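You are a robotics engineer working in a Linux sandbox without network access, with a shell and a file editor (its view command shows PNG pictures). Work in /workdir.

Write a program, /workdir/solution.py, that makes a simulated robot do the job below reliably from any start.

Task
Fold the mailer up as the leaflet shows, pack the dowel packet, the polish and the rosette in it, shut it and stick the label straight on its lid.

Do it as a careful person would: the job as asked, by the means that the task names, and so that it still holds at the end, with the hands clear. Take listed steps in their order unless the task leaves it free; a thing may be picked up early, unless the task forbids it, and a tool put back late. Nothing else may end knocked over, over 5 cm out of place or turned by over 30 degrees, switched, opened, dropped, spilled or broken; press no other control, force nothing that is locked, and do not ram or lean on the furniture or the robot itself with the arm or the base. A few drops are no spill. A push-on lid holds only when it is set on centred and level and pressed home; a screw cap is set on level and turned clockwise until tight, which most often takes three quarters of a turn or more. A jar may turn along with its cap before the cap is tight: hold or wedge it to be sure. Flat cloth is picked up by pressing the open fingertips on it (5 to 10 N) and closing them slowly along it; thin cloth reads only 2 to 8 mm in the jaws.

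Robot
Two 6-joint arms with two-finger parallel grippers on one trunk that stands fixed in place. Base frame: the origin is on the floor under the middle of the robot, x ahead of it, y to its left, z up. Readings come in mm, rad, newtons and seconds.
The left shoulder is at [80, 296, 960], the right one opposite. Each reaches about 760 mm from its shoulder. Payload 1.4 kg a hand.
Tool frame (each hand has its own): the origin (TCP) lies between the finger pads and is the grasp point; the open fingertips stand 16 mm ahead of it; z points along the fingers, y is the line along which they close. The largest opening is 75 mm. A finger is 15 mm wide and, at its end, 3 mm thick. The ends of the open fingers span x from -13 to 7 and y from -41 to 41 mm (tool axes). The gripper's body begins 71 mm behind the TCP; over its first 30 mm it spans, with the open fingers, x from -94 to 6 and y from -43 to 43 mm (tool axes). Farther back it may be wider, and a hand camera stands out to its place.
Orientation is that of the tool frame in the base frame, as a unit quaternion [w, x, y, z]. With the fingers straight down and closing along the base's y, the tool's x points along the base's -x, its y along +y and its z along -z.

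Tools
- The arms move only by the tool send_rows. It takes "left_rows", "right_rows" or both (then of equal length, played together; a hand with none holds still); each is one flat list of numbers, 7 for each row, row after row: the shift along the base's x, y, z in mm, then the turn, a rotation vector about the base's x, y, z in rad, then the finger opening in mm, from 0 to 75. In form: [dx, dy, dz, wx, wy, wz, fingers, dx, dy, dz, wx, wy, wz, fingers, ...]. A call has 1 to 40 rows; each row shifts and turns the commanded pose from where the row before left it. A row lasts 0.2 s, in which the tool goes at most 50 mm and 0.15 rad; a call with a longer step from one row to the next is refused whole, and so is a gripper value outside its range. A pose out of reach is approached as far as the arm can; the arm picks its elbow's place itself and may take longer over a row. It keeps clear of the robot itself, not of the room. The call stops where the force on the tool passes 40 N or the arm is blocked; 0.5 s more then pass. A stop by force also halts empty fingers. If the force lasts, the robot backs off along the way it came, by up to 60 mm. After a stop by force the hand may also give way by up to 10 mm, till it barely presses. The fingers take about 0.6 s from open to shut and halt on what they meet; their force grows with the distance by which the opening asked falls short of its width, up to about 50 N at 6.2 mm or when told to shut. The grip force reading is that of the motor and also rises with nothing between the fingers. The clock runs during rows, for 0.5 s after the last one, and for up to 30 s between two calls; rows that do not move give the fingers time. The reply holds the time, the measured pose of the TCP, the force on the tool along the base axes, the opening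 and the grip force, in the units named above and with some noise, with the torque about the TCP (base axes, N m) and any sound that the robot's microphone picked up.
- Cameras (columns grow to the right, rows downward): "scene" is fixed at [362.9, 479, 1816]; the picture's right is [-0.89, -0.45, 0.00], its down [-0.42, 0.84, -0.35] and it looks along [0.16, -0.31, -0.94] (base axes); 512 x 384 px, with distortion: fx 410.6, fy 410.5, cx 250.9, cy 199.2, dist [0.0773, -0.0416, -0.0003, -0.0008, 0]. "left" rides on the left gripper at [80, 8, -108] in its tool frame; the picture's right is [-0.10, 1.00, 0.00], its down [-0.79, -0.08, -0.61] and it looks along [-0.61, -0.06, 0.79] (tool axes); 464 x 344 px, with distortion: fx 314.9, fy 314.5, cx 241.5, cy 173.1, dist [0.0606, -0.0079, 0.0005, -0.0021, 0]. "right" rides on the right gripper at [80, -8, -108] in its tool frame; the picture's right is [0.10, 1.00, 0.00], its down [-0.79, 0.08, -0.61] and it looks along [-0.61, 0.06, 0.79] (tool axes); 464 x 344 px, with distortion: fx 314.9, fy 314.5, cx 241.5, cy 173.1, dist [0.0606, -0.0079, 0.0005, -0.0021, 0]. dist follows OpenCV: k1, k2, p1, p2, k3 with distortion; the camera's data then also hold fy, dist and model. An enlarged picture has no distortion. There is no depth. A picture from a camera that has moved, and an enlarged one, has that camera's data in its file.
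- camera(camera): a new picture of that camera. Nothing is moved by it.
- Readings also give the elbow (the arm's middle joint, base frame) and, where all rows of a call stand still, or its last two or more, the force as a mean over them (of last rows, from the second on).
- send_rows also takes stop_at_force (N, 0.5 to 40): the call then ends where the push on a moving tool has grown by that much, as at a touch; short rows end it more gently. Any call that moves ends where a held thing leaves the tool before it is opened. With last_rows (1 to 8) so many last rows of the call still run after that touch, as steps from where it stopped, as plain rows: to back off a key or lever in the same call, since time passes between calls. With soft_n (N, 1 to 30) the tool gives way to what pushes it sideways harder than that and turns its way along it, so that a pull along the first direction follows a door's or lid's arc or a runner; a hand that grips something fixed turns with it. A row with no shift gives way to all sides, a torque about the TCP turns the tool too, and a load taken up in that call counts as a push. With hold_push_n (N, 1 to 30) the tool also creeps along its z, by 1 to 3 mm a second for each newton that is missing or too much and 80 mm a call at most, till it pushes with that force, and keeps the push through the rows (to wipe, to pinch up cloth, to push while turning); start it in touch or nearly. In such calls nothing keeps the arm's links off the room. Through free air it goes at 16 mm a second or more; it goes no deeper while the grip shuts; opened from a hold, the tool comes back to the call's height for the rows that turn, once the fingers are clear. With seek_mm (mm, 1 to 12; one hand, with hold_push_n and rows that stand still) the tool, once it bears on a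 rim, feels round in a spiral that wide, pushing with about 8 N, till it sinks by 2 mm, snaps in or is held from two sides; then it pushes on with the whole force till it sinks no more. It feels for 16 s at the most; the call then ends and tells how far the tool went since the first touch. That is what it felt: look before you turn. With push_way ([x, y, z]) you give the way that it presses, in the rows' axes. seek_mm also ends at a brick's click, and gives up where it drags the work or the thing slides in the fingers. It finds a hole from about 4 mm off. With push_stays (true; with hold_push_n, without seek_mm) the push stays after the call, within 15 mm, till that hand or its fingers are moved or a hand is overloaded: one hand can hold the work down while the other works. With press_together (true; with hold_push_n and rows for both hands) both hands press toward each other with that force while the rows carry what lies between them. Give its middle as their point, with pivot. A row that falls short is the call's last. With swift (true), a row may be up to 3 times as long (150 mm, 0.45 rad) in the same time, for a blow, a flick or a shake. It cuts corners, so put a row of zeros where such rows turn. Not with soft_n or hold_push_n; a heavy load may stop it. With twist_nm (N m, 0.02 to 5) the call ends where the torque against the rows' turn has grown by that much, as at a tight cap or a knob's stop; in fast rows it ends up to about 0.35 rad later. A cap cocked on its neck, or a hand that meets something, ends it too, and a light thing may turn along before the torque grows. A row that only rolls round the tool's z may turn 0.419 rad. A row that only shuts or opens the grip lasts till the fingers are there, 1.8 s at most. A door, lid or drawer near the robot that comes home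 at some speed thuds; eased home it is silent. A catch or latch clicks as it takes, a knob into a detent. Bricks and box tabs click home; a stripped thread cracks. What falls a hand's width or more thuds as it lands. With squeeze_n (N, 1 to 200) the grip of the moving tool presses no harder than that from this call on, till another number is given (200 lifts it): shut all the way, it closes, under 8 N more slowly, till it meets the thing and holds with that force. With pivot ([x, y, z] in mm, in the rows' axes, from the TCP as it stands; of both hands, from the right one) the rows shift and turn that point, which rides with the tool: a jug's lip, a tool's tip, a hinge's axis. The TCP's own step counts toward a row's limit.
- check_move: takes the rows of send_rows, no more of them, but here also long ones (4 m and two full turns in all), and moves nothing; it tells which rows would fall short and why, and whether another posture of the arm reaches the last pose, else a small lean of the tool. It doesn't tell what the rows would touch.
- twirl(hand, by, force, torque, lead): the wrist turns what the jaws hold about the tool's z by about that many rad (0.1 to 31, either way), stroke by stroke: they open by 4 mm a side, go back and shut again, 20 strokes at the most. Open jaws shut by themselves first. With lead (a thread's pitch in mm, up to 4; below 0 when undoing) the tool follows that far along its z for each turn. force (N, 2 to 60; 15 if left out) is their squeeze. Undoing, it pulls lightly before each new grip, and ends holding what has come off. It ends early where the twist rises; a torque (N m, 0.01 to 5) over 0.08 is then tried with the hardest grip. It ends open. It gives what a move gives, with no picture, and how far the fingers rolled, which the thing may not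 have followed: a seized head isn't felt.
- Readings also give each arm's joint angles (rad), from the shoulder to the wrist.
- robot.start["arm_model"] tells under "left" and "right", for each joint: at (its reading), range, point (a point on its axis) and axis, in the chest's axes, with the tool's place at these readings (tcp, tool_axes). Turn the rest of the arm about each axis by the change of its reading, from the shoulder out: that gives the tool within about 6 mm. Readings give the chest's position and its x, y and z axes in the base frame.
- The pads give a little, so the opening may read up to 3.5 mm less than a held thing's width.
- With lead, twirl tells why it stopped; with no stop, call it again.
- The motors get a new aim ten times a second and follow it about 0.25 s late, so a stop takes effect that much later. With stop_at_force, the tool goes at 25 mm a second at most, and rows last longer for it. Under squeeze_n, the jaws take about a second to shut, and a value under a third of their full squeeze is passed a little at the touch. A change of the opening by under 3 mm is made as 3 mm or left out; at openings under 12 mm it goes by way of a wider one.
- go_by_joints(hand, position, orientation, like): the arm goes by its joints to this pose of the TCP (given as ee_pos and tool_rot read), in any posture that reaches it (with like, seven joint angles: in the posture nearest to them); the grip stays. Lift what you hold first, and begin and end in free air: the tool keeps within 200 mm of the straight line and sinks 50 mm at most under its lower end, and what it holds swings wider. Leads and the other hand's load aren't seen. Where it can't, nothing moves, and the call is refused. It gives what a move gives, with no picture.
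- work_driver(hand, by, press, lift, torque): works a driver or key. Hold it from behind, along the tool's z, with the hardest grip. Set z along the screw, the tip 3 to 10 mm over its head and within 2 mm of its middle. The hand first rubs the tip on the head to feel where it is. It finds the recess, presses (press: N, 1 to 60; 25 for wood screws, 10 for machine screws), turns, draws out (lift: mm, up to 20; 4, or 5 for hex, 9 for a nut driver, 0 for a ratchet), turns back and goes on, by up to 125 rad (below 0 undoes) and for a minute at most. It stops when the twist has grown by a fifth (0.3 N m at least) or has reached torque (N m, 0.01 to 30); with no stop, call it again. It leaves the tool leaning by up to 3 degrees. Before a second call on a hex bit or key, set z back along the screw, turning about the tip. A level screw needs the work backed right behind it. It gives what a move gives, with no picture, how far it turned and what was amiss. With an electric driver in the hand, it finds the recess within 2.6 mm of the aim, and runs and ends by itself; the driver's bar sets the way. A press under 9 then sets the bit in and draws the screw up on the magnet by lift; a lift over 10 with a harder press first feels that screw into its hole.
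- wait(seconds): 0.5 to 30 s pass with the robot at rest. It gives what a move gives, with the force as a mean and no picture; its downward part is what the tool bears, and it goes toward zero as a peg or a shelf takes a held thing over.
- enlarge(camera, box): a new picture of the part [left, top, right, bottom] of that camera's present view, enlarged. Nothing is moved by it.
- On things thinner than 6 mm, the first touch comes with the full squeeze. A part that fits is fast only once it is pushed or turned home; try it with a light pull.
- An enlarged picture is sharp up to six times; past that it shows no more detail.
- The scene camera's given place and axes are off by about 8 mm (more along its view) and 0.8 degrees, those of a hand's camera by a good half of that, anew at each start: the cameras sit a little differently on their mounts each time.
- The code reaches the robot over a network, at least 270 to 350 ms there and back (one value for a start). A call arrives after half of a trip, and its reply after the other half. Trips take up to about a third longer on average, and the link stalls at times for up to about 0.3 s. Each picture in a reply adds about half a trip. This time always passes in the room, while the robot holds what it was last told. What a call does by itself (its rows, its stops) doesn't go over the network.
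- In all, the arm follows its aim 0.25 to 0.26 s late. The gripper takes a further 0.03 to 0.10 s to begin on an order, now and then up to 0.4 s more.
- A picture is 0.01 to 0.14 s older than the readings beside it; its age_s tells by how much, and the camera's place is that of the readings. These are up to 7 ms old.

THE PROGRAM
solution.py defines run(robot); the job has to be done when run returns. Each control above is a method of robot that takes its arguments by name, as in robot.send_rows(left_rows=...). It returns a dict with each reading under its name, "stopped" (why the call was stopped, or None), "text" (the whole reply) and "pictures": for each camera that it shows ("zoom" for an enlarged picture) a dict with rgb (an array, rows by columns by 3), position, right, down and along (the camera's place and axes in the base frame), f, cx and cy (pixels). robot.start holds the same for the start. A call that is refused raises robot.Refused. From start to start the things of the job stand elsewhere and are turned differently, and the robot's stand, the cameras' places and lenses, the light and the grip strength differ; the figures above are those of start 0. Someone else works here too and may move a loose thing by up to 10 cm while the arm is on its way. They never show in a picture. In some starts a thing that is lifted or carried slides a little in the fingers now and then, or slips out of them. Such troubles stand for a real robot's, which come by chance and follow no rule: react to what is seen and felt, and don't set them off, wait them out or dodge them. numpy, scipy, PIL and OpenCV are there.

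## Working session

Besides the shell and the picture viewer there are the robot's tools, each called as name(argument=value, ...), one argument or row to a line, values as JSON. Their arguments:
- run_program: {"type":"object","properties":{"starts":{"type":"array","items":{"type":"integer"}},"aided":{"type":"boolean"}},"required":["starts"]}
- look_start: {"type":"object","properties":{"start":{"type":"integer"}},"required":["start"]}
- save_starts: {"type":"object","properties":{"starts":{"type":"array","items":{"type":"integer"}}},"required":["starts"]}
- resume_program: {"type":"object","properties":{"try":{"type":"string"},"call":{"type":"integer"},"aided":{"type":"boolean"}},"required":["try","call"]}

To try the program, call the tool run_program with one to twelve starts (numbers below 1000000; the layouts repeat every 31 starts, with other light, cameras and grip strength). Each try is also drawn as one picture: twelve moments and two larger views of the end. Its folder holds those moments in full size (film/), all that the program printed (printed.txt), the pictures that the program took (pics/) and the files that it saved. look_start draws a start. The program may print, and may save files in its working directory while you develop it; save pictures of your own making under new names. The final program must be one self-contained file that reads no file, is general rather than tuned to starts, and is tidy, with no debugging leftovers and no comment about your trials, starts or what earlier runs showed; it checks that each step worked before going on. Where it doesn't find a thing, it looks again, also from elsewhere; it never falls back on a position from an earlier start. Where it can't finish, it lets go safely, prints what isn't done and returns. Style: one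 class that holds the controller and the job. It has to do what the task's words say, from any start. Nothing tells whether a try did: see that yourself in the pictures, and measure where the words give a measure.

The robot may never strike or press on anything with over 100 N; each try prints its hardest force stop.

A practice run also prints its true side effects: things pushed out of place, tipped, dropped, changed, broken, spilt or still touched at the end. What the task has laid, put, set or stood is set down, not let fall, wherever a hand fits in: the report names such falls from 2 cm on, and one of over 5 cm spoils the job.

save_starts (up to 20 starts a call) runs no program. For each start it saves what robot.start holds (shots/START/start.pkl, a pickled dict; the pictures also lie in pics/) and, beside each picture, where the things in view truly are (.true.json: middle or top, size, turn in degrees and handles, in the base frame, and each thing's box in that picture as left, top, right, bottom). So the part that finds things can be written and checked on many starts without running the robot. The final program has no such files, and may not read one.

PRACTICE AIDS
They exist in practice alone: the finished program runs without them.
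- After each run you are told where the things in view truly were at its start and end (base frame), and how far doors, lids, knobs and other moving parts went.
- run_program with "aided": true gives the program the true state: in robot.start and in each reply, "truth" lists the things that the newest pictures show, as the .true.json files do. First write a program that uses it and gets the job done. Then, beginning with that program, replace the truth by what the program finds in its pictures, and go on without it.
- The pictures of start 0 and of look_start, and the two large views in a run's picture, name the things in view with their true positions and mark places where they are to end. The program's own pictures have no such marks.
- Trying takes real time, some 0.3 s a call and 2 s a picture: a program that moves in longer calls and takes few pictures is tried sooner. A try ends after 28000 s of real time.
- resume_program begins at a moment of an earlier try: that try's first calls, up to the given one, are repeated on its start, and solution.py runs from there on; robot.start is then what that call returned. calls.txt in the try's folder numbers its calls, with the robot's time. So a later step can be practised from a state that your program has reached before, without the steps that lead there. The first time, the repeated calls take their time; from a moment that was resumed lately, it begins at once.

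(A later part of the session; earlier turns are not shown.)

```bash
cd /workdir/dev && wc -l src/*.py && cat src/10_head.py src/20_arm.py
```

```text
  369 src/10_head.py
  326 src/20_arm.py
  233 src/30_vision.py
  126 src/40_find.py
   92 src/45_inspect.py
  181 src/50_plan.py
  140 src/60_fold.py
  117 src/70_do.py
   72 src/80_job.py
 1656 total
"""Fold a mailer from its flat blank, pack three things in it, shut it and label it.

Units are mm, N and degrees; joint angles are in rad. Poses are those of the true fingertips. The box's own frame
has its origin under the middle of the base, x to the right of the box, y toward the lid and z up.
"""
from itertools import product

import cv2
import numpy as np
from scipy.ndimage import distance_transform_edt, map_coordinates, uniform_filter1d
from scipy.optimize import least_squares
from scipy.sparse import csr_matrix
from scipy.sparse.csgraph import dijkstra
from scipy.spatial import cKDTree
from scipy.spatial.distance import cdist
from scipy.spatial.transform import Rotation

TABLE = 740.0
CARD = 3.0
X, Y, Z = np.eye(3)
MIDDLE = np.array([450.0, 150.0, TABLE])

SIDES = {"left": -1, "right": 1}
OTHER = {"left": "right", "right": "left"}
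JOINTS = [0, 1, 3, 4, 5, 6]
TIP = np.array([-1.0, 0.0, 16.0])
DOWN = np.diag([-1.0, 1.0, -1.0])
FRICTION = np.radians([0.36, 1.45, 0.95, 0.85, 0.9, 0.78])
# Spread of the commanded pose (shift, turn) and of the joints' friction: at first, and what each move adds.
DOUBT = np.r_[[3.0] * 3, [0.008] * 3, 0.25 * FRICTION]
DRIFT = np.r_[[0.25] * 3, [0.0004] * 3, 0.015 * FRICTION]
DEADBAND = np.radians([0.05, 0.05, 0.07, 0.1, 0.1, 0.3])
PLAY = np.radians([0.2, 0.08, 0.05, 0.06, 0.1, 0.09])
STIFFNESS = np.array([80e3, 80e3, 80e3, 11e3, 11e3, 11e3])
# Spread of an arm's errors: joint zeros, foot shift and tilt, camera shift and turn, sag, link lengths.
ARM_ERRORS = np.r_[0.015, 0.03, 0.03, 0.04, 0.04, 0.05, [10.0] * 3, 0.006, 0.012, 0.005, [4.5] * 3, [0.007] * 3,
                   0.002, 0.002, 0.01, [3.0] * 4]
ARM_USUAL = np.r_[np.zeros(10), -0.022, np.zeros(10), -5, 0, -2, -3]

# Balls that cover a hand, from the fingertips back: x, y, z from the tips, the finger they ride on, radius.
HAND = np.array([(x, s * y, z, s, r) for x, y, z, r in
                 [(0, 1, -5, 6), (-1, 2, -17, 7), (-13, 2, -20, 7), (-4, 5, -38, 10), (-24, 5, -40, 10),
                  (-7, 9, -60, 13), (-30, 9, -60, 13), (-50, 9, -66, 13),
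                  (-10, 12, -80, 15), (-44, 12, -80, 15), (-78, 12, -82, 15)] for s in (-1, 1)]
                + [(x, y, -101, 0, 17) for x in (-9, -44, -78) for y in (-40, -14, 14, 40)]
                + [(-44, 0, -140, 0, 36), (-44, 0, -182, 0, 38), (8, 0, -135, 0, 14), (35, 0, -133, 0, 13),
                   (58, 0, -130, 0, 13), (84, 0, -127, 0, 26)], float)
# Points along the four edges of a finger, from the tip of its pad.
FINGER = np.array([(x, y, -back) for back in np.arange(0, 56, 1.5)
                   for x in (7, -7 - 0.75 * back) for y in (0, np.interp(back, (0, 2, 28, 58), (1.5, 3, 7, 19)))])
# Balls along the links: link, part of its length, radius.
ARM = [(2, 0.5, 40), (1, 1.0, 42), (1, 0.8, 38), (1, 0.6, 40), (1, 0.4, 44), (1, 0.2, 50), (1, 0.0, 52), (0, 0.6, 45)]
RADII = np.r_[HAND[:, 4], [r for _, _, r in ARM]]
# How much nearer each ball may come to the card and the table while the fingers work on them.
TOUCH = np.r_[[60] * 6, [16] * 16, np.zeros(len(RADII) - 22)]

# The blank's right half: parent, a point on the hinge, the way out from the hinge, outline.
HALF_BLANK = {
    "base": (None, (0, 0), (0, 1), [(0, -51.6), (93.2, -51.6), (93.2, 51.6), (0, 51.6)]),
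    "front wall": ("base", (0, -51.6), (0, -1),
                   [(0, -93), (5.2, -94.4), (9.1, -98.2), (10.5, -103.8), (89.7, -103.8), (89.7, -51.6), (0, -51.6)]),
    "back wall": ("base", (0, 51.6), (0, 1), [(0, 51.6), (89.7, 51.6), (89.7, 104.6), (0, 104.6)]),
    "lid": ("back wall", (0, 104.6), (0, 1), [(0, 104.6), (81.5, 104.6), (81.5, 204), (0, 204)]),
    "tuck": ("lid", (0, 204), (0, 1),
             [(0, 204), (77, 204), (77, 229.5), (75.6, 237), (70.7, 245.3), (63, 250.2), (55, 251.7), (0, 251.7)]),
    "front ear": ("front wall", (89.7, -72), (1, 0),
                  [(89.7, -101.8), (111, -100.4), (135.5, -85.8), (135.5, -58.3), (131.5, -54), (89.7, -54)]),
    "back ear": ("back wall", (89.7, 72), (1, 0),
                 [(89.7, 54.7), (131.5, 54.7), (135.7, 58.5), (135.7, 86), (111, 100.6), (89.7, 102.3)]),
    "wing": ("lid", (81.5, 162), (1, 0), [(81.5, 107), (88.5, 108.3), (96.5, 112), (104.5, 118.5), (112, 127.5),
                                          (125.4, 149.5), (125.4, 182.5), (81.5, 197.5)]),
    "outer wall": ("base", (93.2, 0), (1, 0),
                   [(93.2, -51.6), (100, -52.6), (146.2, -52.6), (146.2, 52.4), (100, 52.4), (93.2, 51.6)]),
    "wall top": ("outer wall", (146.2, 0), (1, 0), [(146.2, -48.8), (153.15, -48.4), (153.15, 48.4), (146.2, 48.8)]),
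    "inner wall": ("wall top", (153.15, 0), (1, 0), [(153.15, -48.4), (202, -45.7), (202, -9), (204.4, -8),
                                                     (204.4, 8), (202, 9), (202, 45.7), (153.15, 48.4)]),
}
# Each wall with the last panel in its row, and the row's length.
ROWS = {"front wall": ("front wall", 52.2), "back wall": ("tuck", 200.1),
        "left outer wall": ("left inner wall", 108.8), "right outer wall": ("right inner wall", 108.8)}
SLOT = (83.6, 88.0, 10.7)
# A crease gives way at this moment for each mm of its length, and keeps a share of the angle beyond its give.
CREASE, KEEPS, GIVE = 0.75, 0.6, 12.0
BALANCE = np.array([0.0, 52.0, 0.0])

# The things to pack: length, width (0 if round), height.
THINGS = {"dowel packet": (56, 36, 20), "polish": (45, 0, 18), "rosette": (42, 0, 18)}
LABEL = (60.0, 80.0)
FEEDER = (120.0, 118.0, 75.0)
CELL = 4.0
GRID = np.stack(np.meshgrid(np.arange(120, 1000, CELL), np.arange(-680, 760, CELL), [TABLE], indexing="ij"), -1)[:, :, 0]


def vec(*a):
    return np.array(a, float)


def unit(v):
    return v / np.linalg.norm(v, axis=-1, keepdims=True)


def exp(v):
    return cv2.Rodrigues(np.asarray(v, float))[0]


def log(R):
    w = 0.5 * vec(R[2, 1] - R[1, 2], R[0, 2] - R[2, 0], R[1, 0] - R[0, 1])
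    s, c = np.linalg.norm(w), 0.5 * (np.trace(R) - 1)
    if s < 1e-4:
        return w if c > 0 else cv2.Rodrigues(R)[0].ravel()
    return w * np.arctan2(s, c) / s


def turn(axis, degrees):
    return exp(np.asarray(axis) * np.radians(degrees))


def cos(degrees):
    return np.cos(np.radians(degrees))


def sin(degrees):
    return np.sin(np.radians(degrees))


def heading(v):
    return np.degrees(np.arctan2(v[1], v[0]))


def wrap(degrees, period=360):
    return (degrees + period / 2) % period - period / 2


def cross(a, b):
    return np.stack([a[..., 1] * b[..., 2] - a[..., 2] * b[..., 1], a[..., 2] * b[..., 0] - a[..., 0] * b[..., 2],
                     a[..., 0] * b[..., 1] - a[..., 1] * b[..., 0]], -1)


def dot(a, b):
    return (a * b).sum(-1)


def tool_axes(along, across):
    """Axes of a hand whose fingers point one way and close as nearly as they can along another."""
    z = unit(np.asarray(along, float))
    y = unit(across - z * (z @ across))
    return np.array([cross(y, z), y, z]).T


def pusher(push, tilt, lean, flip):
    """Axes of a hand that closes along a level way; its tips tilt ahead along that way and lean to its left."""
    tilted = turn(cross(Z, push), -tilt)
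    return tool_axes(tilted @ turn(push, lean) @ -Z, flip * tilted @ push)


def leaning(rng, most, count):
    """Random axes of a hand that points down or leans by up to so much."""
    angles = rng.uniform((0, 0, -180), (360, most, 180), (count, 3))
    return Rotation.from_euler("ZYZ", angles, degrees=True).as_matrix() @ DOWN


def reaching(foot, tips):
    """Axes of a hand that leans out from its arm's foot as suits the reach to these places."""
    out = (tips - foot)[..., :2]
    tilt = np.interp(np.linalg.norm(out, axis=-1), (250, 450, 680), (0, -22, -52))
    return Rotation.from_euler("ZY", np.stack([heading(out.T), tilt], -1), degrees=True).as_matrix() @ DOWN


def levers(tcp, R, points, axes):
    """How far the hand's weight hangs out from the shoulder, the elbow and the wrist."""
    return cross(tcp + R @ vec(-40, 0, -120) - points[1:4], axes[1:4])[:, 2]


def camera_axes(pic):
    u, _, vt = np.linalg.svd(np.array([pic["right"], pic["down"], pic["along"]], float).T)
    return u @ vt


def pixel(d, pic):
    """Pixels of points given in the camera's own axes."""
    z = np.maximum(d[..., 2], 1.0)
    x, y = d[..., 0] / z, d[..., 1] / z
    k = pic.get("dist", np.zeros(5))
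    r2 = np.minimum(x * x + y * y, 2.0)
    m = 1 + k[0] * r2 + k[1] * r2 * r2
    return np.stack([pic["f"] * (x * m + 2 * k[2] * x * y + k[3] * (r2 + 2 * x * x)) + pic["cx"],
                     pic.get("fy", pic["f"]) * (y * m + k[2] * (r2 + 2 * y * y) + 2 * k[3] * x * y) + pic["cy"]], -1)


def project(points, pic):
    return pixel((points - pic["at"]) @ pic["R"], pic)


def rays(uv, pic):
    """Unit rays through pixels, in the base frame."""
    d = np.zeros(np.shape(uv)[:-1] + (3,)) + Z
    for _ in range(4):
        d[..., :2] += (uv - pixel(d, pic)) / pic["f"]
    return unit(d) @ pic["R"].T


def sample(image, uv, outside=0.0):
    return map_coordinates(image, np.moveaxis(uv[..., ::-1], -1, 0), order=1, cval=outside)


def on_plane(uv, pic, z):
    """Where the rays through pixels meet a level plane."""
    d = rays(np.asarray(uv, float), pic)
    return pic["at"] + d * ((z - pic["at"][2]) / np.minimum(d[..., 2], -1e-3))[..., None]


def blobs(mask):
    """Outlines of the separate parts of a mask."""
    found = cv2.findContours(mask.astype(np.uint8), cv2.RETR_EXTERNAL, cv2.CHAIN_APPROX_NONE)[0]
    return [contour[:, 0] for contour in found if len(contour) > 12]


def filled(shape, polygon):
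    return cv2.fillPoly(np.zeros(shape, np.uint8), [np.round(polygon).astype(np.int32)], 1) > 0


def hull(points):
    return cv2.convexHull(np.asarray(points, np.float32))[:, 0]


def block(middle, size, yaw=0.0):
    """Points through a box, or a disc if it has no width, that stands at a place on the table."""
    length, width, height = size
    if width:
        plan = np.array(list(product(*(np.linspace(-a / 2, a / 2, int(a / 10) + 2) for a in (length, width)))))
    else:
        plan = np.array([(r * cos(a), r * sin(a)) for r in (length / 5, length / 2) for a in range(0, 360, 20)])
    points = [np.c_[plan, np.full(len(plan), z)] for z in np.linspace(0, height, int(height / 12) + 2)]
    return np.concatenate(points) @ turn(Z, yaw).T + vec(middle[0], middle[1], TABLE)


def disc(radius):
    return cv2.getStructuringElement(cv2.MORPH_ELLIPSE, (2 * radius + 1,) * 2)


def blank_panels():
    """Each panel's hinge, its map (4 pixels a mm), and points over its face and along its rim."""
    panels = {}
    for part, (parent, hinge, way, outline) in HALF_BLANK.items():
        outline = np.array(outline, float)
        if way[0] == 0:
            layouts = [(part, parent, 1, np.r_[outline, outline[::-1] * [-1, 1]])]
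        else:
            layouts = [(f"{side} {part}", parent if parent in panels else f"{side} {parent}", s, outline[::s] * [s, 1])
                       for side, s in SIDES.items()]
        for name, mother, s, polygon in layouts:
            polygon = polygon[(polygon[:, 0] != 0) | (part == "front wall") & (polygon[:, 1] < -60)]
            loops = [polygon] + [vec((a, -SLOT[2]), (a, SLOT[2]), (b, SLOT[2]), (b, -SLOT[2]))
                                 for a, b in (SLOT[:2], (-SLOT[1], -SLOT[0])) if part == "base"]
            rim, normals = [], []
            for loop in loops:
                for a, b in zip(loop, np.roll(loop, -1, 0)):
                    length = np.linalg.norm(b - a)
                    count = int((length - 1) / 4)
                    for u in (np.arange(count) + 0.5) / max(count, 1):
                        rim.append([*(a + (b - a) * (1.5 + u * (length - 3)) / length), CARD / 2])
                        normals.append([(b - a)[1] / length, (a - b)[0] / length, 0])
            corner = polygon.min(0) - 1
            image = np.zeros((4 * (np.ptp(polygon, axis=0) + 2)).astype(int)[::-1], np.uint8)
            cv2.fillPoly(image, [np.round(4 * (loop - corner)).astype(np.int32) for loop in loops], 1)
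            face = np.argwhere(image[14::28, 14::28])[:, ::-1] * 7 + 3.5 + corner
            out = vec(s * way[0], way[1], 0)
            panels[name] = dict(parent=mother, hinge=vec(s * hinge[0], hinge[1], CARD / 2), out=out, axis=cross(out, Z),
                                corner=corner, map=image, rim=np.array(rim), normals=np.array(normals),
                                points=np.r_[rim, np.c_[face, np.full(len(face), CARD / 2)]],
                                chain=[name] + (panels[mother]["chain"] if mother else []))
            reach = (polygon - panels[name]["hinge"][:2]) @ out[:2]
            panels[name]["moment"] = CREASE * np.ptp(polygon[reach < 1] @ cross(out, Z)[:2])
    return panels


PANELS = blank_panels()
NAMES = list(PANELS)


def panel_frames(angles):
    """For each panel, the turn and shift that take it from the flat blank to its folded place."""
    frames = {"base": (np.eye(3), np.zeros(3))}
    for name in NAMES[1:]:
        panel = PANELS[name]
        R, t = frames[panel["parent"]]
        folded = R @ turn(panel["axis"], angles[name])
        frames[name] = folded, t + (R - folded) @ panel["hinge"]
    return frames


def card_points(angles):
    return np.concatenate([PANELS[name]["points"] @ R.T + t for name, (R, t) in panel_frames(angles).items()])


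def over(name, points):
    """Which points, given in the flat blank's frame, lie over or under a panel."""
    panel = PANELS[name]
    size = np.array(panel["map"].shape[::-1])
    u, v = np.clip(4 * (points[:, :2] - panel["corner"]) + 0.5, 0, size - 1).astype(int).T
    return panel["map"][v, u] > 0


def touching(angles, name, point, R, lead):
    """Where a pad's tip is when its finger touches a panel's outer face near a point, and the way that it pushes.

    The finger is the one on the side of the tool's y given by lead; with lead 0 the fingers are shut."""
    axes, shift = panel_frames(angles)[name]
    finger = np.concatenate([FINGER * [1, side, 1] for side in ([lead] if lead else [1, -1])])
    points = finger @ R.T @ axes + point
    return axes @ (point - points[over(name, points), 2].max(initial=0) * Z) + shift, axes[:, 2]


def sole(R, opening=0.0):
    """How far the fingers' lowest corner lies below the middle of their tips."""
    return -min(((FINGER * [1, s, 1] + s * opening / 2 * Y) @ R[2]).min() for s in (1, -1))


def span(rest):
    """How far a crease that rests at an angle bends on before it gives way."""
    return max(rest, 0) * (1 / KEEPS - 1) + GIVE


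def spring(name, rest, angle):
    """The moment with which a crease resists at an angle."""
    return PANELS[name]["moment"] * np.clip((angle - rest) / span(rest), 0.02, 1)


def sprung(angle):
    """The angle to which a crease springs back from this one."""
< truncated lines 342-440 >
...1:4]) @ R
        tip = tilt @ (p + move - MIDDLE) + MIDDLE + fix[6:9] + R @ TIP
        return tip, R, np.vstack([cross(axes, p + R @ TIP - points).T, axes.T])

    def solve(self, hand, tips, Rs):
        """Rough joint angles for many poses at once, and how far they keep from the joints' limits."""
        c, fix = self.chain[hand], self.fix[hand]
        tilt, (offset, upper, fore, knuckle) = exp(fix[9:12]), c["bones"] + fix[21:25]
        Rs = tilt.T @ Rs
        w = (tips - MIDDLE - fix[6:9]) @ tilt + MIDDLE - Rs @ c["hand"] - c["foot"]
        out = unit(w * [1, 1, 0])
        side, z = cross(Z, out), Rs[..., 2]
        pitch = np.arctan2(dot(z, out), z[..., 2]) % (2 * np.pi)
        r, h = dot(w, out) - offset - knuckle * np.sin(pitch), w[..., 2] - knuckle * np.cos(pitch)
        bend = np.arccos(np.clip((r * r + h * h - upper ** 2 - fore ** 2) / (2 * upper * fore), -1, 1))
        lean = np.arctan2(r, h) - np.arctan2(fore * np.sin(bend), upper + fore * np.cos(bend))
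        q = np.stack([-np.arctan2(out[..., 1], out[..., 0]), lean, bend, pitch - lean - bend,
                      np.arcsin(np.clip(dot(z, side), -1, 1)),
                      np.arctan2(-dot(Rs[..., 0], side), dot(Rs[..., 1], side))], -1)
        q = q * c["sign"] + c["zero"] - fix[:6]
        low, high = c["range"].T
        return q, np.minimum(np.minimum(q - low, high - q).min(-1), bend - 0.3)

    def balls(self, hand, q, opening):
        """Centres of the balls that cover an arm, for many joint angles at once."""
        c, fix = self.chain[hand], self.fix[hand]
        a = np.moveaxis((q + fix[:6] - c["zero"]) * c["sign"], -1, 0)[..., None]
        out = X * np.cos(a[0]) - Y * np.sin(a[0])
        side = cross(Z, out)
        bones = c["bones"] + fix[21:25]
        points = [c["foot"] + bones[0] * out]
        for length, pitch in zip(bones[1:], np.cumsum(a[1:4], 0)):
            along = out * np.sin(pitch) + Z * np.cos(pitch)
            points.append(points[-1] + length * along)
        z, y = along * np.cos(a[4]) + side * np.sin(a[4]), side * np.cos(a[4]) - along * np.sin(a[4])
        y = y * np.cos(a[5]) + cross(y, z) * np.sin(a[5])
        local = HAND[:, :3] + c["hand"] + np.multiply.outer(opening, HAND[:, 3])[..., None] * Y / 2
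        centres = np.concatenate([points[3][..., None, :] + local @ np.stack([cross(y, z), y, z], -2),
                                  np.stack([points[i] + u * (points[i + 1] - points[i]) for i, u, _ in ARM], -2)], -2)
        return (centres - MIDDLE) @ exp(fix[9:12]).T + MIDDLE + fix[6:9]

    def inverse(self, hand, tip, R, q=None):
        """Joint angles for a true fingertip pose."""
        weight = vec(1, 1, 1, 120, 120, 120)
        low, high = self.chain[hand]["range"].T + [[0.03], [-0.03]]
        low[2] += 0.25
        q = np.clip(self.solve(hand, tip, R)[0] if q is None else q, low, high)
        for _ in range(30):
            p1, R1, J = self.true_pose(hand, q)
            e = np.r_[tip - p1, log(R @ R1.T)] * weight
            if np.linalg.norm(e) < 0.05:
                break
            J = J * weight[:, None]
            step = np.linalg.solve(J.T @ J + 10 * np.eye(6), J.T @ e)
            q = np.clip(q + step * min(1.0, 0.4 / np.abs(step).max()), low, high)
        if np.linalg.norm(e) > 5:
            raise Failure(f"the {hand} hand cannot reach {np.round(tip)}")
        return q

    def joints(self, hand):
        """The motors' angles, steadied with the reading of the TCP."""
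        q = np.array(self.now[hand + "_joint angles"], float)[JOINTS]
        p, _, points, axes = self.forward(hand, q)
        J = cross(axes, p - points).T
        return q + J.T @ np.linalg.solve(J @ J.T + 200 ** 2 * np.eye(3), self.now[hand + "_ee_pos"] - p)

    def links(self, hand):
        return self.joints(hand) - PLAY * self.way[hand]

    def pose(self, hand):
        return self.true_pose(hand, self.links(hand))[:2]

    def goal(self, hand):
        return self.true_pose(hand, self.aim[hand])[:2]

    def force(self, hand):
        return np.array(self.now[hand + "_wrist_force"], float)

    def width(self, hand):
        return self.now[hand + "_gripper_width"]

    # ---------------------------------------------------------------- motion

    def call(self, name, **args):
        reply = getattr(self.robot, name)(**args)
        if "left_ee_pos" in reply:
            self.now = reply
        return reply

    def play(self, plans, **options):
        """Send lists of (commanded joint angles, opening), one list for each hand."""
        count = max(len(plan) for plan in plans.values())
        for first in range(0, count, 40):
            args = {}
            for hand, plan in plans.items():
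                rows = []
                p0, R0 = self.forward(hand, self.command[hand])[:2]
                for i in range(first, min(count, first + 40)):
                    self.command[hand], self.grip[hand] = plan[min(i, len(plan) - 1)]
                    p1, R1 = self.forward(hand, self.command[hand])[:2]
                    rows += [*(p1 - p0), *log(R1 @ R0.T), self.grip[hand]]
                    p0, R0 = p1, R1
                args[hand + "_rows"] = [float(v) for v in rows]
            reply = self.call("send_rows", **args, **options)
            if reply["stopped"] or "out of reach" in reply["text"]:
                reply["stopped"] = reply["stopped"] or "out of reach"
                for hand in plans:
                    self.command[hand], self.aim[hand] = self.joints(hand), self.links(hand)
                    self.doubt[hand][:6, :6] += np.diag((4 * DOUBT[:6]) ** 2)
                break
        return reply

    def burden(self, hand, q):
        """How the joints' friction scales with the weight that they bear in a posture."""
        return np.r_[1, (0.05, 0.6, 0.85) + np.abs(levers(*self.forward(hand, q))) / (400, 700, 330), 1, 1]

    def track(self, hand, path):
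        """Commands that take the joints along (angles, opening, force), ahead of their friction, and ease out."""
        plan, last, at = [], self.command[hand], self.links(hand)
        lead = np.clip((last - at) / (self.friction[hand] * self.burden(hand, at) + PLAY), -1, 1)
        for q, grip, force in path:
            friction, moves = self.friction[hand] * self.burden(hand, q), np.abs(q - at) > DEADBAND
            self.way[hand] = np.where(moves, np.sign(q - at), self.way[hand])
            lead, at = np.where(moves, self.way[hand], lead), np.where(moves, q, at)
            steps = [at + lead * (friction + PLAY)]
            if force is not None:
                give = self.true_pose(hand, q)[2][:3].T @ force / STIFFNESS
                ahead = np.where(np.abs(q - self.aim[hand]) > 4e-4, lead, np.tanh(give / 0.005))
                steps = [q + give + ahead * (friction + PLAY)]
            if not plan and np.abs(steps[0] - q + self.aim[hand] - last).max() > 0.01:
                steps.insert(0, steps[0] - q + self.aim[hand])
            for step in steps:
                (p0, R0), (p1, R1) = self.forward(hand, last)[:2], self.forward(hand, step)[:2]
                n = int(max(np.linalg.norm(p1 - p0) / 46, np.linalg.norm(log(R1 @ R0.T)) / 0.135)) + 1
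                plan += [(last + (step - last) * (i + 1) / n, grip) for i in range(n)]
                last = step
            self.aim[hand] = q
        before = plan[-2][0] if len(plan) > 1 else self.command[hand]
        return plan[:-1] + [(before + share * (last - before), plan[-1][1]) for share in (0.55, 0.85, 1, 1)]

    def learn_friction(self, hand, before):
        """After a move through free air, the joints' lags show their friction and where the command truly stands."""
        q, way = self.joints(hand), self.way[hand]
        burden, inverse = way * self.burden(hand, q), np.linalg.inv(self.true_pose(hand, q)[2])
        surplus = self.command[hand] - q - burden * self.friction[hand]
        k = (np.abs(q - before) > 0.002) | (way * surplus > 0)
        H, P = np.c_[inverse, np.diag(burden)][k], self.doubt[hand] + np.diag(DRIFT ** 2)
        noise = inverse[k] * (DOUBT[:6] / 3) ** 2 @ inverse[k].T + 0.0025 ** 2 * np.eye(k.sum())
        gain = P @ H.T @ np.linalg.inv(H @ P @ H.T + noise)
        change = gain @ surplus[k]
        self.command[hand], self.doubt[hand] = self.command[hand] - inverse @ change[:6], P - gain @ H @ P
        self.friction[hand] = np.clip(self.friction[hand] + change[6:], 0.4 * FRICTION, 2 * FRICTION)

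    def trace(self, hand, stops, step):
        """Joint path along straight lines through stops of (tip, axes, opening, force); None keeps a value."""
        q, grip, path = self.aim[hand], self.grip[hand], []
        p0, R0 = self.goal(hand)
        for stop in stops:
            p1, R1, opening, force = (*stop, None, None, None)[:4]
            p1, R1 = p0 if p1 is None else p1, R0 if R1 is None else R1
            start, grip = grip, grip if opening is None else float(opening)
            spin = log(R1 @ R0.T)
            n = int(max(np.linalg.norm(p1 - p0) / step, np.linalg.norm(spin) / min(0.12, step / 100),
                        abs(grip - start) / (2 * step))) + 1
            for u in (np.arange(n) + 1) / n:
                q = self.inverse(hand, p0 + (p1 - p0) * u, exp(spin * u) @ R0, q)
                path.append((q, start + (grip - start) * u, force))
            p0, R0 = p1, R1
        return path

    def move(self, hand, *stops, step=15.0, exact=None, rest=0, **options):
        return self.move_both({hand: stops}, step, exact, rest, **options)

    def move_both(self, stops, step=15.0, exact=None, rest=0, **options):
        """With exact (mm), the move ends in free air and is repeated till the tips are that near their goal."""
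        before = {hand: self.joints(hand) for hand in stops}
        paths = {hand: self.trace(hand, way, step) for hand, way in stops.items()}
        plans = {hand: self.track(hand, path) for hand, path in paths.items()}
        reply = self.play({hand: plan + plan[-1:] * (1 if exact else rest) for hand, plan in plans.items()}, **options)
        for again in (True, True, True, False) if exact and not reply["stopped"] else ():
            plans = {}
            for hand in before:
                self.learn_friction(hand, before[hand])
                (p, R), (goal, axes) = self.pose(hand), self.goal(hand)
                if again and np.linalg.norm(np.r_[p - goal, 50 * log(R @ axes.T)]) > exact:
                    plans[hand] = self.track(hand, [(self.aim[hand], self.grip[hand], None)])
            before = {hand: self.joints(hand) for hand in plans}
            if plans:
                self.play(plans)
        return reply

    def map_room(self, without=None):
        """Work out how far each place over the table is from all that stands on it, but for the mailer."""
        groups = [thing["points"] for name, thing in self.things.items() if name != without]
        index = np.round((np.concatenate([self.clutter, self.feeder, *groups]) - GRID[0, 0]) / (2 * CELL)).astype(int)
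        free = np.ones((*GRID[::2, ::2].shape[:2], 64), bool)
        free[tuple(index[((index >= 0) & (index < free.shape)).all(1)].T)] = free[-1, -1, -1] = False
        self.room = 2 * CELL * distance_transform_edt(free).astype(np.float32) - 2

    def clearance(self, points):
        """How far points are from the robot's stand and from the things on the table."""
        x, y, z = np.moveaxis(points, -1, 0)
        plate = np.hypot(np.maximum(x - 168, 0), np.maximum(z - 853, 0))
        feet = np.hypot(np.maximum(np.hypot(x - 60, np.abs(y) - 300) - 62, 0), np.maximum(z - 985, 0))
        index = np.moveaxis(points - GRID[0, 0], -1, 0) / (2 * CELL)
        return np.min([plate, feet, map_coordinates(self.room, index, order=1, mode="nearest")], 0)

    def gaps(self, balls, card=None, place=None, other=None, touch=0.0):
        """Each ball's distance from the table, the card, the robot's body, the other things and the other arm."""
        gap = np.hypot(np.maximum(balls[..., 2] - TABLE, 0), np.maximum(self.edge - balls[..., 0], 0))
        if card is not None:
            M, origin = box_frame(place)
            gap = np.minimum(gap, card.query((balls - origin) @ M, distance_upper_bound=100)[0] - CARD / 2)
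        gap = np.minimum(gap + touch, self.clearance(balls))
        if other is not None:
            gap = np.minimum(gap, (cdist(balls.reshape(-1, 3), other) - RADII).min(1).reshape(gap.shape))
        return gap - RADII

    def surroundings(self, hand):
        other = self.balls(OTHER[hand], self.links(OTHER[hand]), self.width(OTHER[hand]))
        card = None if self.place is None else cKDTree(card_points(self.angles))
        return card, self.place, other

    def travel(self, hand, goal, opening=None, load=0.0):
        """Go by the joints, round whatever is in the way; a load reaches that far round the fingertips."""
        start, around = self.aim[hand], self.surroundings(hand)
        opening = self.grip[hand] if opening is None else opening
        extra = load * (np.arange(len(RADII)) < 2)

        def spare(q):
            return np.minimum(*(self.gaps(self.balls(hand, q, w), *around) for w in (opening, self.grip[hand]))) - extra

        def line(a, b, step):
            n = int(np.abs((b - a) * [1.3, 1.3, 1.1, 0.8, 0.8, 0.6]).max() / step) + 1
            return a + (b - a) * (np.arange(n)[:, None] + 1) / n

        def clear(route):
            q = np.concatenate([line(a, b, 0.035) for a, b in zip(route, route[1:])])
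            needs = [np.minimum(spare(end) - 1 + 40 * np.abs(q - end).max(1)[:, None], 25) for end in (start, goal)]
            return (spare(q) > np.minimum(*needs)).all()

        def raised(q, amount):
            return np.clip(q + amount * (vec(0, -0.4, 0, 0.25, 0, 0) + self.rng.normal(0, 0.18, 6)), low, high)

        low, high = self.chain[hand]["range"].T + [[0.1], [-0.1]]
        low[2] += 0.45
        routes = [[start, goal]]
        for amount in np.linspace(0.3, 2.5, 120):
            routes += [[start, raised((start + goal) / 2, amount), goal],
                       [start, raised(start, amount / 2), raised(goal, amount / 2), goal]]
        route = next((route for route in routes if clear(route)), None)
        if route is None:
            raise Failure(f"the {hand} arm finds no free way")
        path = [(q, opening, None) for a, b in zip(route, route[1:]) for q in line(a, b, 0.075)]
        plan, before = self.track(hand, path), self.joints(hand)
        if self.play({hand: plan + plan[-1:]})["stopped"]:
            raise Failure(f"the {hand} arm met something on its way")
        self.learn_friction(hand, before)

    def go(self, hand, tip, R, opening=None, load=0.0):
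        self.travel(hand, self.inverse(hand, tip, R), opening, load)

    def park(self, *hands):
        for hand in hands:
            out = vec(0.45, -0.9 * SIDES[hand], 0)
            self.go(hand, self.chain[hand]["foot"] + 270 * out, turn(Z, heading(out)) @ DOWN)
```

```bash
cd /workdir/dev && sed -n 335,369p src/10_head.py && sed -n 1,66p src/20_arm.py
```

```text
    """The angles of the creases between a push on a point and the crease that it works on."""
    panels = {name: PANELS[name] for name in names}
    return {name: angles[name] + span(angles[name]) * min(push * (point - p["hinge"]) @ p["out"] / p["moment"], 1)
            for name, p in panels.items()}


def guesses(**ranges):
    """All combinations of some folds' angles."""
    return [dict(zip(ranges, angles)) for angles in product(*ranges.values())]


def stop(tip, R, opening=0.0, folds=None, force=0 * Z):
    """A pose on a hand's way in the box's frame, with the folds that have changed by then and the push it takes."""
    return dict(tip=tip, R=R, opening=opening, folds=folds or {}, force=force)


def cast(origin, directions, frames):
    """The panel that each ray meets first (-1 for none), and how far off."""
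    first, distance = np.full(len(directions), -1), np.full(len(directions), 1e5)
    for name, (R, t) in frames.items():
        o, d = (origin - t) @ R, directions @ R
        far = ((CARD if o[2] > CARD / 2 else 0) - o[2]) / np.where(d[:, 2] == 0, 1e-9, d[:, 2])
        hit = over(name, o + far[:, None] * d) & (far > 0) & (far < distance)
        first[hit], distance[hit] = NAMES.index(name), far[hit]
    return first, distance


def box_frame(place):
    return turn(Z, place[2]), vec(place[0], place[1], TABLE)


class Failure(Exception):
    """A step that could not be done."""


class MailerJob:
    """The controller of both arms, and the job."""

    def __init__(self, robot):
        self.robot = robot
        self.now = robot.start
        self.lens = robot.start["pictures"]
        self.rng = np.random.default_rng(0)
        self.chain, self.mount, self.fix, self.apex = {}, {}, {}, {}
        self.aim, self.command, self.friction, self.doubt, self.way, self.grip = {}, {}, {}, {}, {}, {}
        self.scene_fix = np.zeros(6)
        self.sightings = []
        self.place, self.angles = None, dict.fromkeys(NAMES[1:], 0.0)
        self.edge, self.end, self.clutter, self.things = 0.0, -1000.0, np.zeros((0, 3)), {}
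        self.label, self.feeder = None, np.zeros((0, 3))
        self.map_room()
        for hand in SIDES:
            self.chain[hand] = self.read_chain(robot.start["arm_model"][hand])
            self.fix[hand] = np.zeros(len(ARM_ERRORS))
            self.chain[hand]["zero"] += self.chain[hand]["at"] - self.solve(hand, *self.true_pose(
                hand, self.chain[hand]["at"])[:2])[0]
            self.fix[hand] = ARM_USUAL.copy()
            self.aim[hand], self.command[hand] = self.joints(hand), self.joints(hand)
            self.friction[hand], self.doubt[hand], self.way[hand] = FRICTION.copy(), np.diag(DOUBT ** 2), np.zeros(6)
            self.grip[hand] = 75.0
            p, R = self.forward(hand, self.aim[hand])[:2]
            self.mount[hand] = R.T @ (self.lens[hand]["position"] - p), R.T @ camera_axes(self.lens[hand])

    # ---------------------------------------------------------------- kinematics

    def read_chain(self, model):
        lift = vec(*self.now["chest position"]).round(-1)
        axes, points = unit(np.array(model["axis"], float)[JOINTS]), np.array(model["point"])[JOINTS] + lift
        u, _, vt = np.linalg.svd(np.array(model["tool_axes"], float).T)
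        tcp, wrist = np.array(model["tcp"]) + lift, points[4] + axes[4] * dot(points[5] - points[4], axes[4])
        foot = vec(*points[0, :2], points[1, 2])
        return dict(at=np.array(model["at"])[JOINTS], range=np.array(model["range"])[JOINTS], point=points, axis=axes,
                    tcp=tcp, R=u @ vt, foot=foot, hand=(tcp - wrist) @ u @ vt + TIP, zero=np.zeros(6),
                    sign=np.where([1, 0, 0, 0, 1, 1], -np.sign(axes[0, 2]), 1),
                    bones=np.linalg.norm(np.diff([foot, *points[1:4], wrist], axis=0), axis=1))

    def forward(self, hand, q):
        """TCP pose by the motors' model, with the joints' points and axes."""
        c = self.chain[hand]
        R, t, points, axes = np.eye(3), np.zeros(3), [], []
        for point, axis, angle in zip(c["point"], c["axis"], q - c["at"]):
            points.append(R @ point + t)
            axes.append(R @ axis)
            R = R @ exp(axis * angle)
            t = points[-1] - R @ point
        return R @ c["tcp"] + t, R @ c["R"], np.array(points), np.array(axes)

    def true_pose(self, hand, q, fix=None):
        """Fingertip pose with the calibration applied, and its Jacobian."""
        fix = self.fix[hand] if fix is None else fix
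        p, R, points, axes = self.forward(hand, q + fix[:6])
        sag = fix[18:21] * levers(p, R, points, axes) / 100
        move = sag @ cross(axes[1:4], p - points[1:4]) + fix[21:25] @ unit(np.diff(points[:5], axis=0))
        tilt = exp(fix[9:12])
        R = tilt @ exp(sag @ axes[1:4]) @ R
        tip = tilt @ (p + move - MIDDLE) + MIDDLE + fix[6:9] + R @ TIP
        return tip, R, np.vstack([cross(axes, p + R @ TIP - points).T, axes.T])

    def solve(self, hand, tips, Rs):
        """Rough joint angles for many poses at once, and how far they keep from the joints' limits."""
        c, fix = self.chain[hand], self.fix[hand]
```

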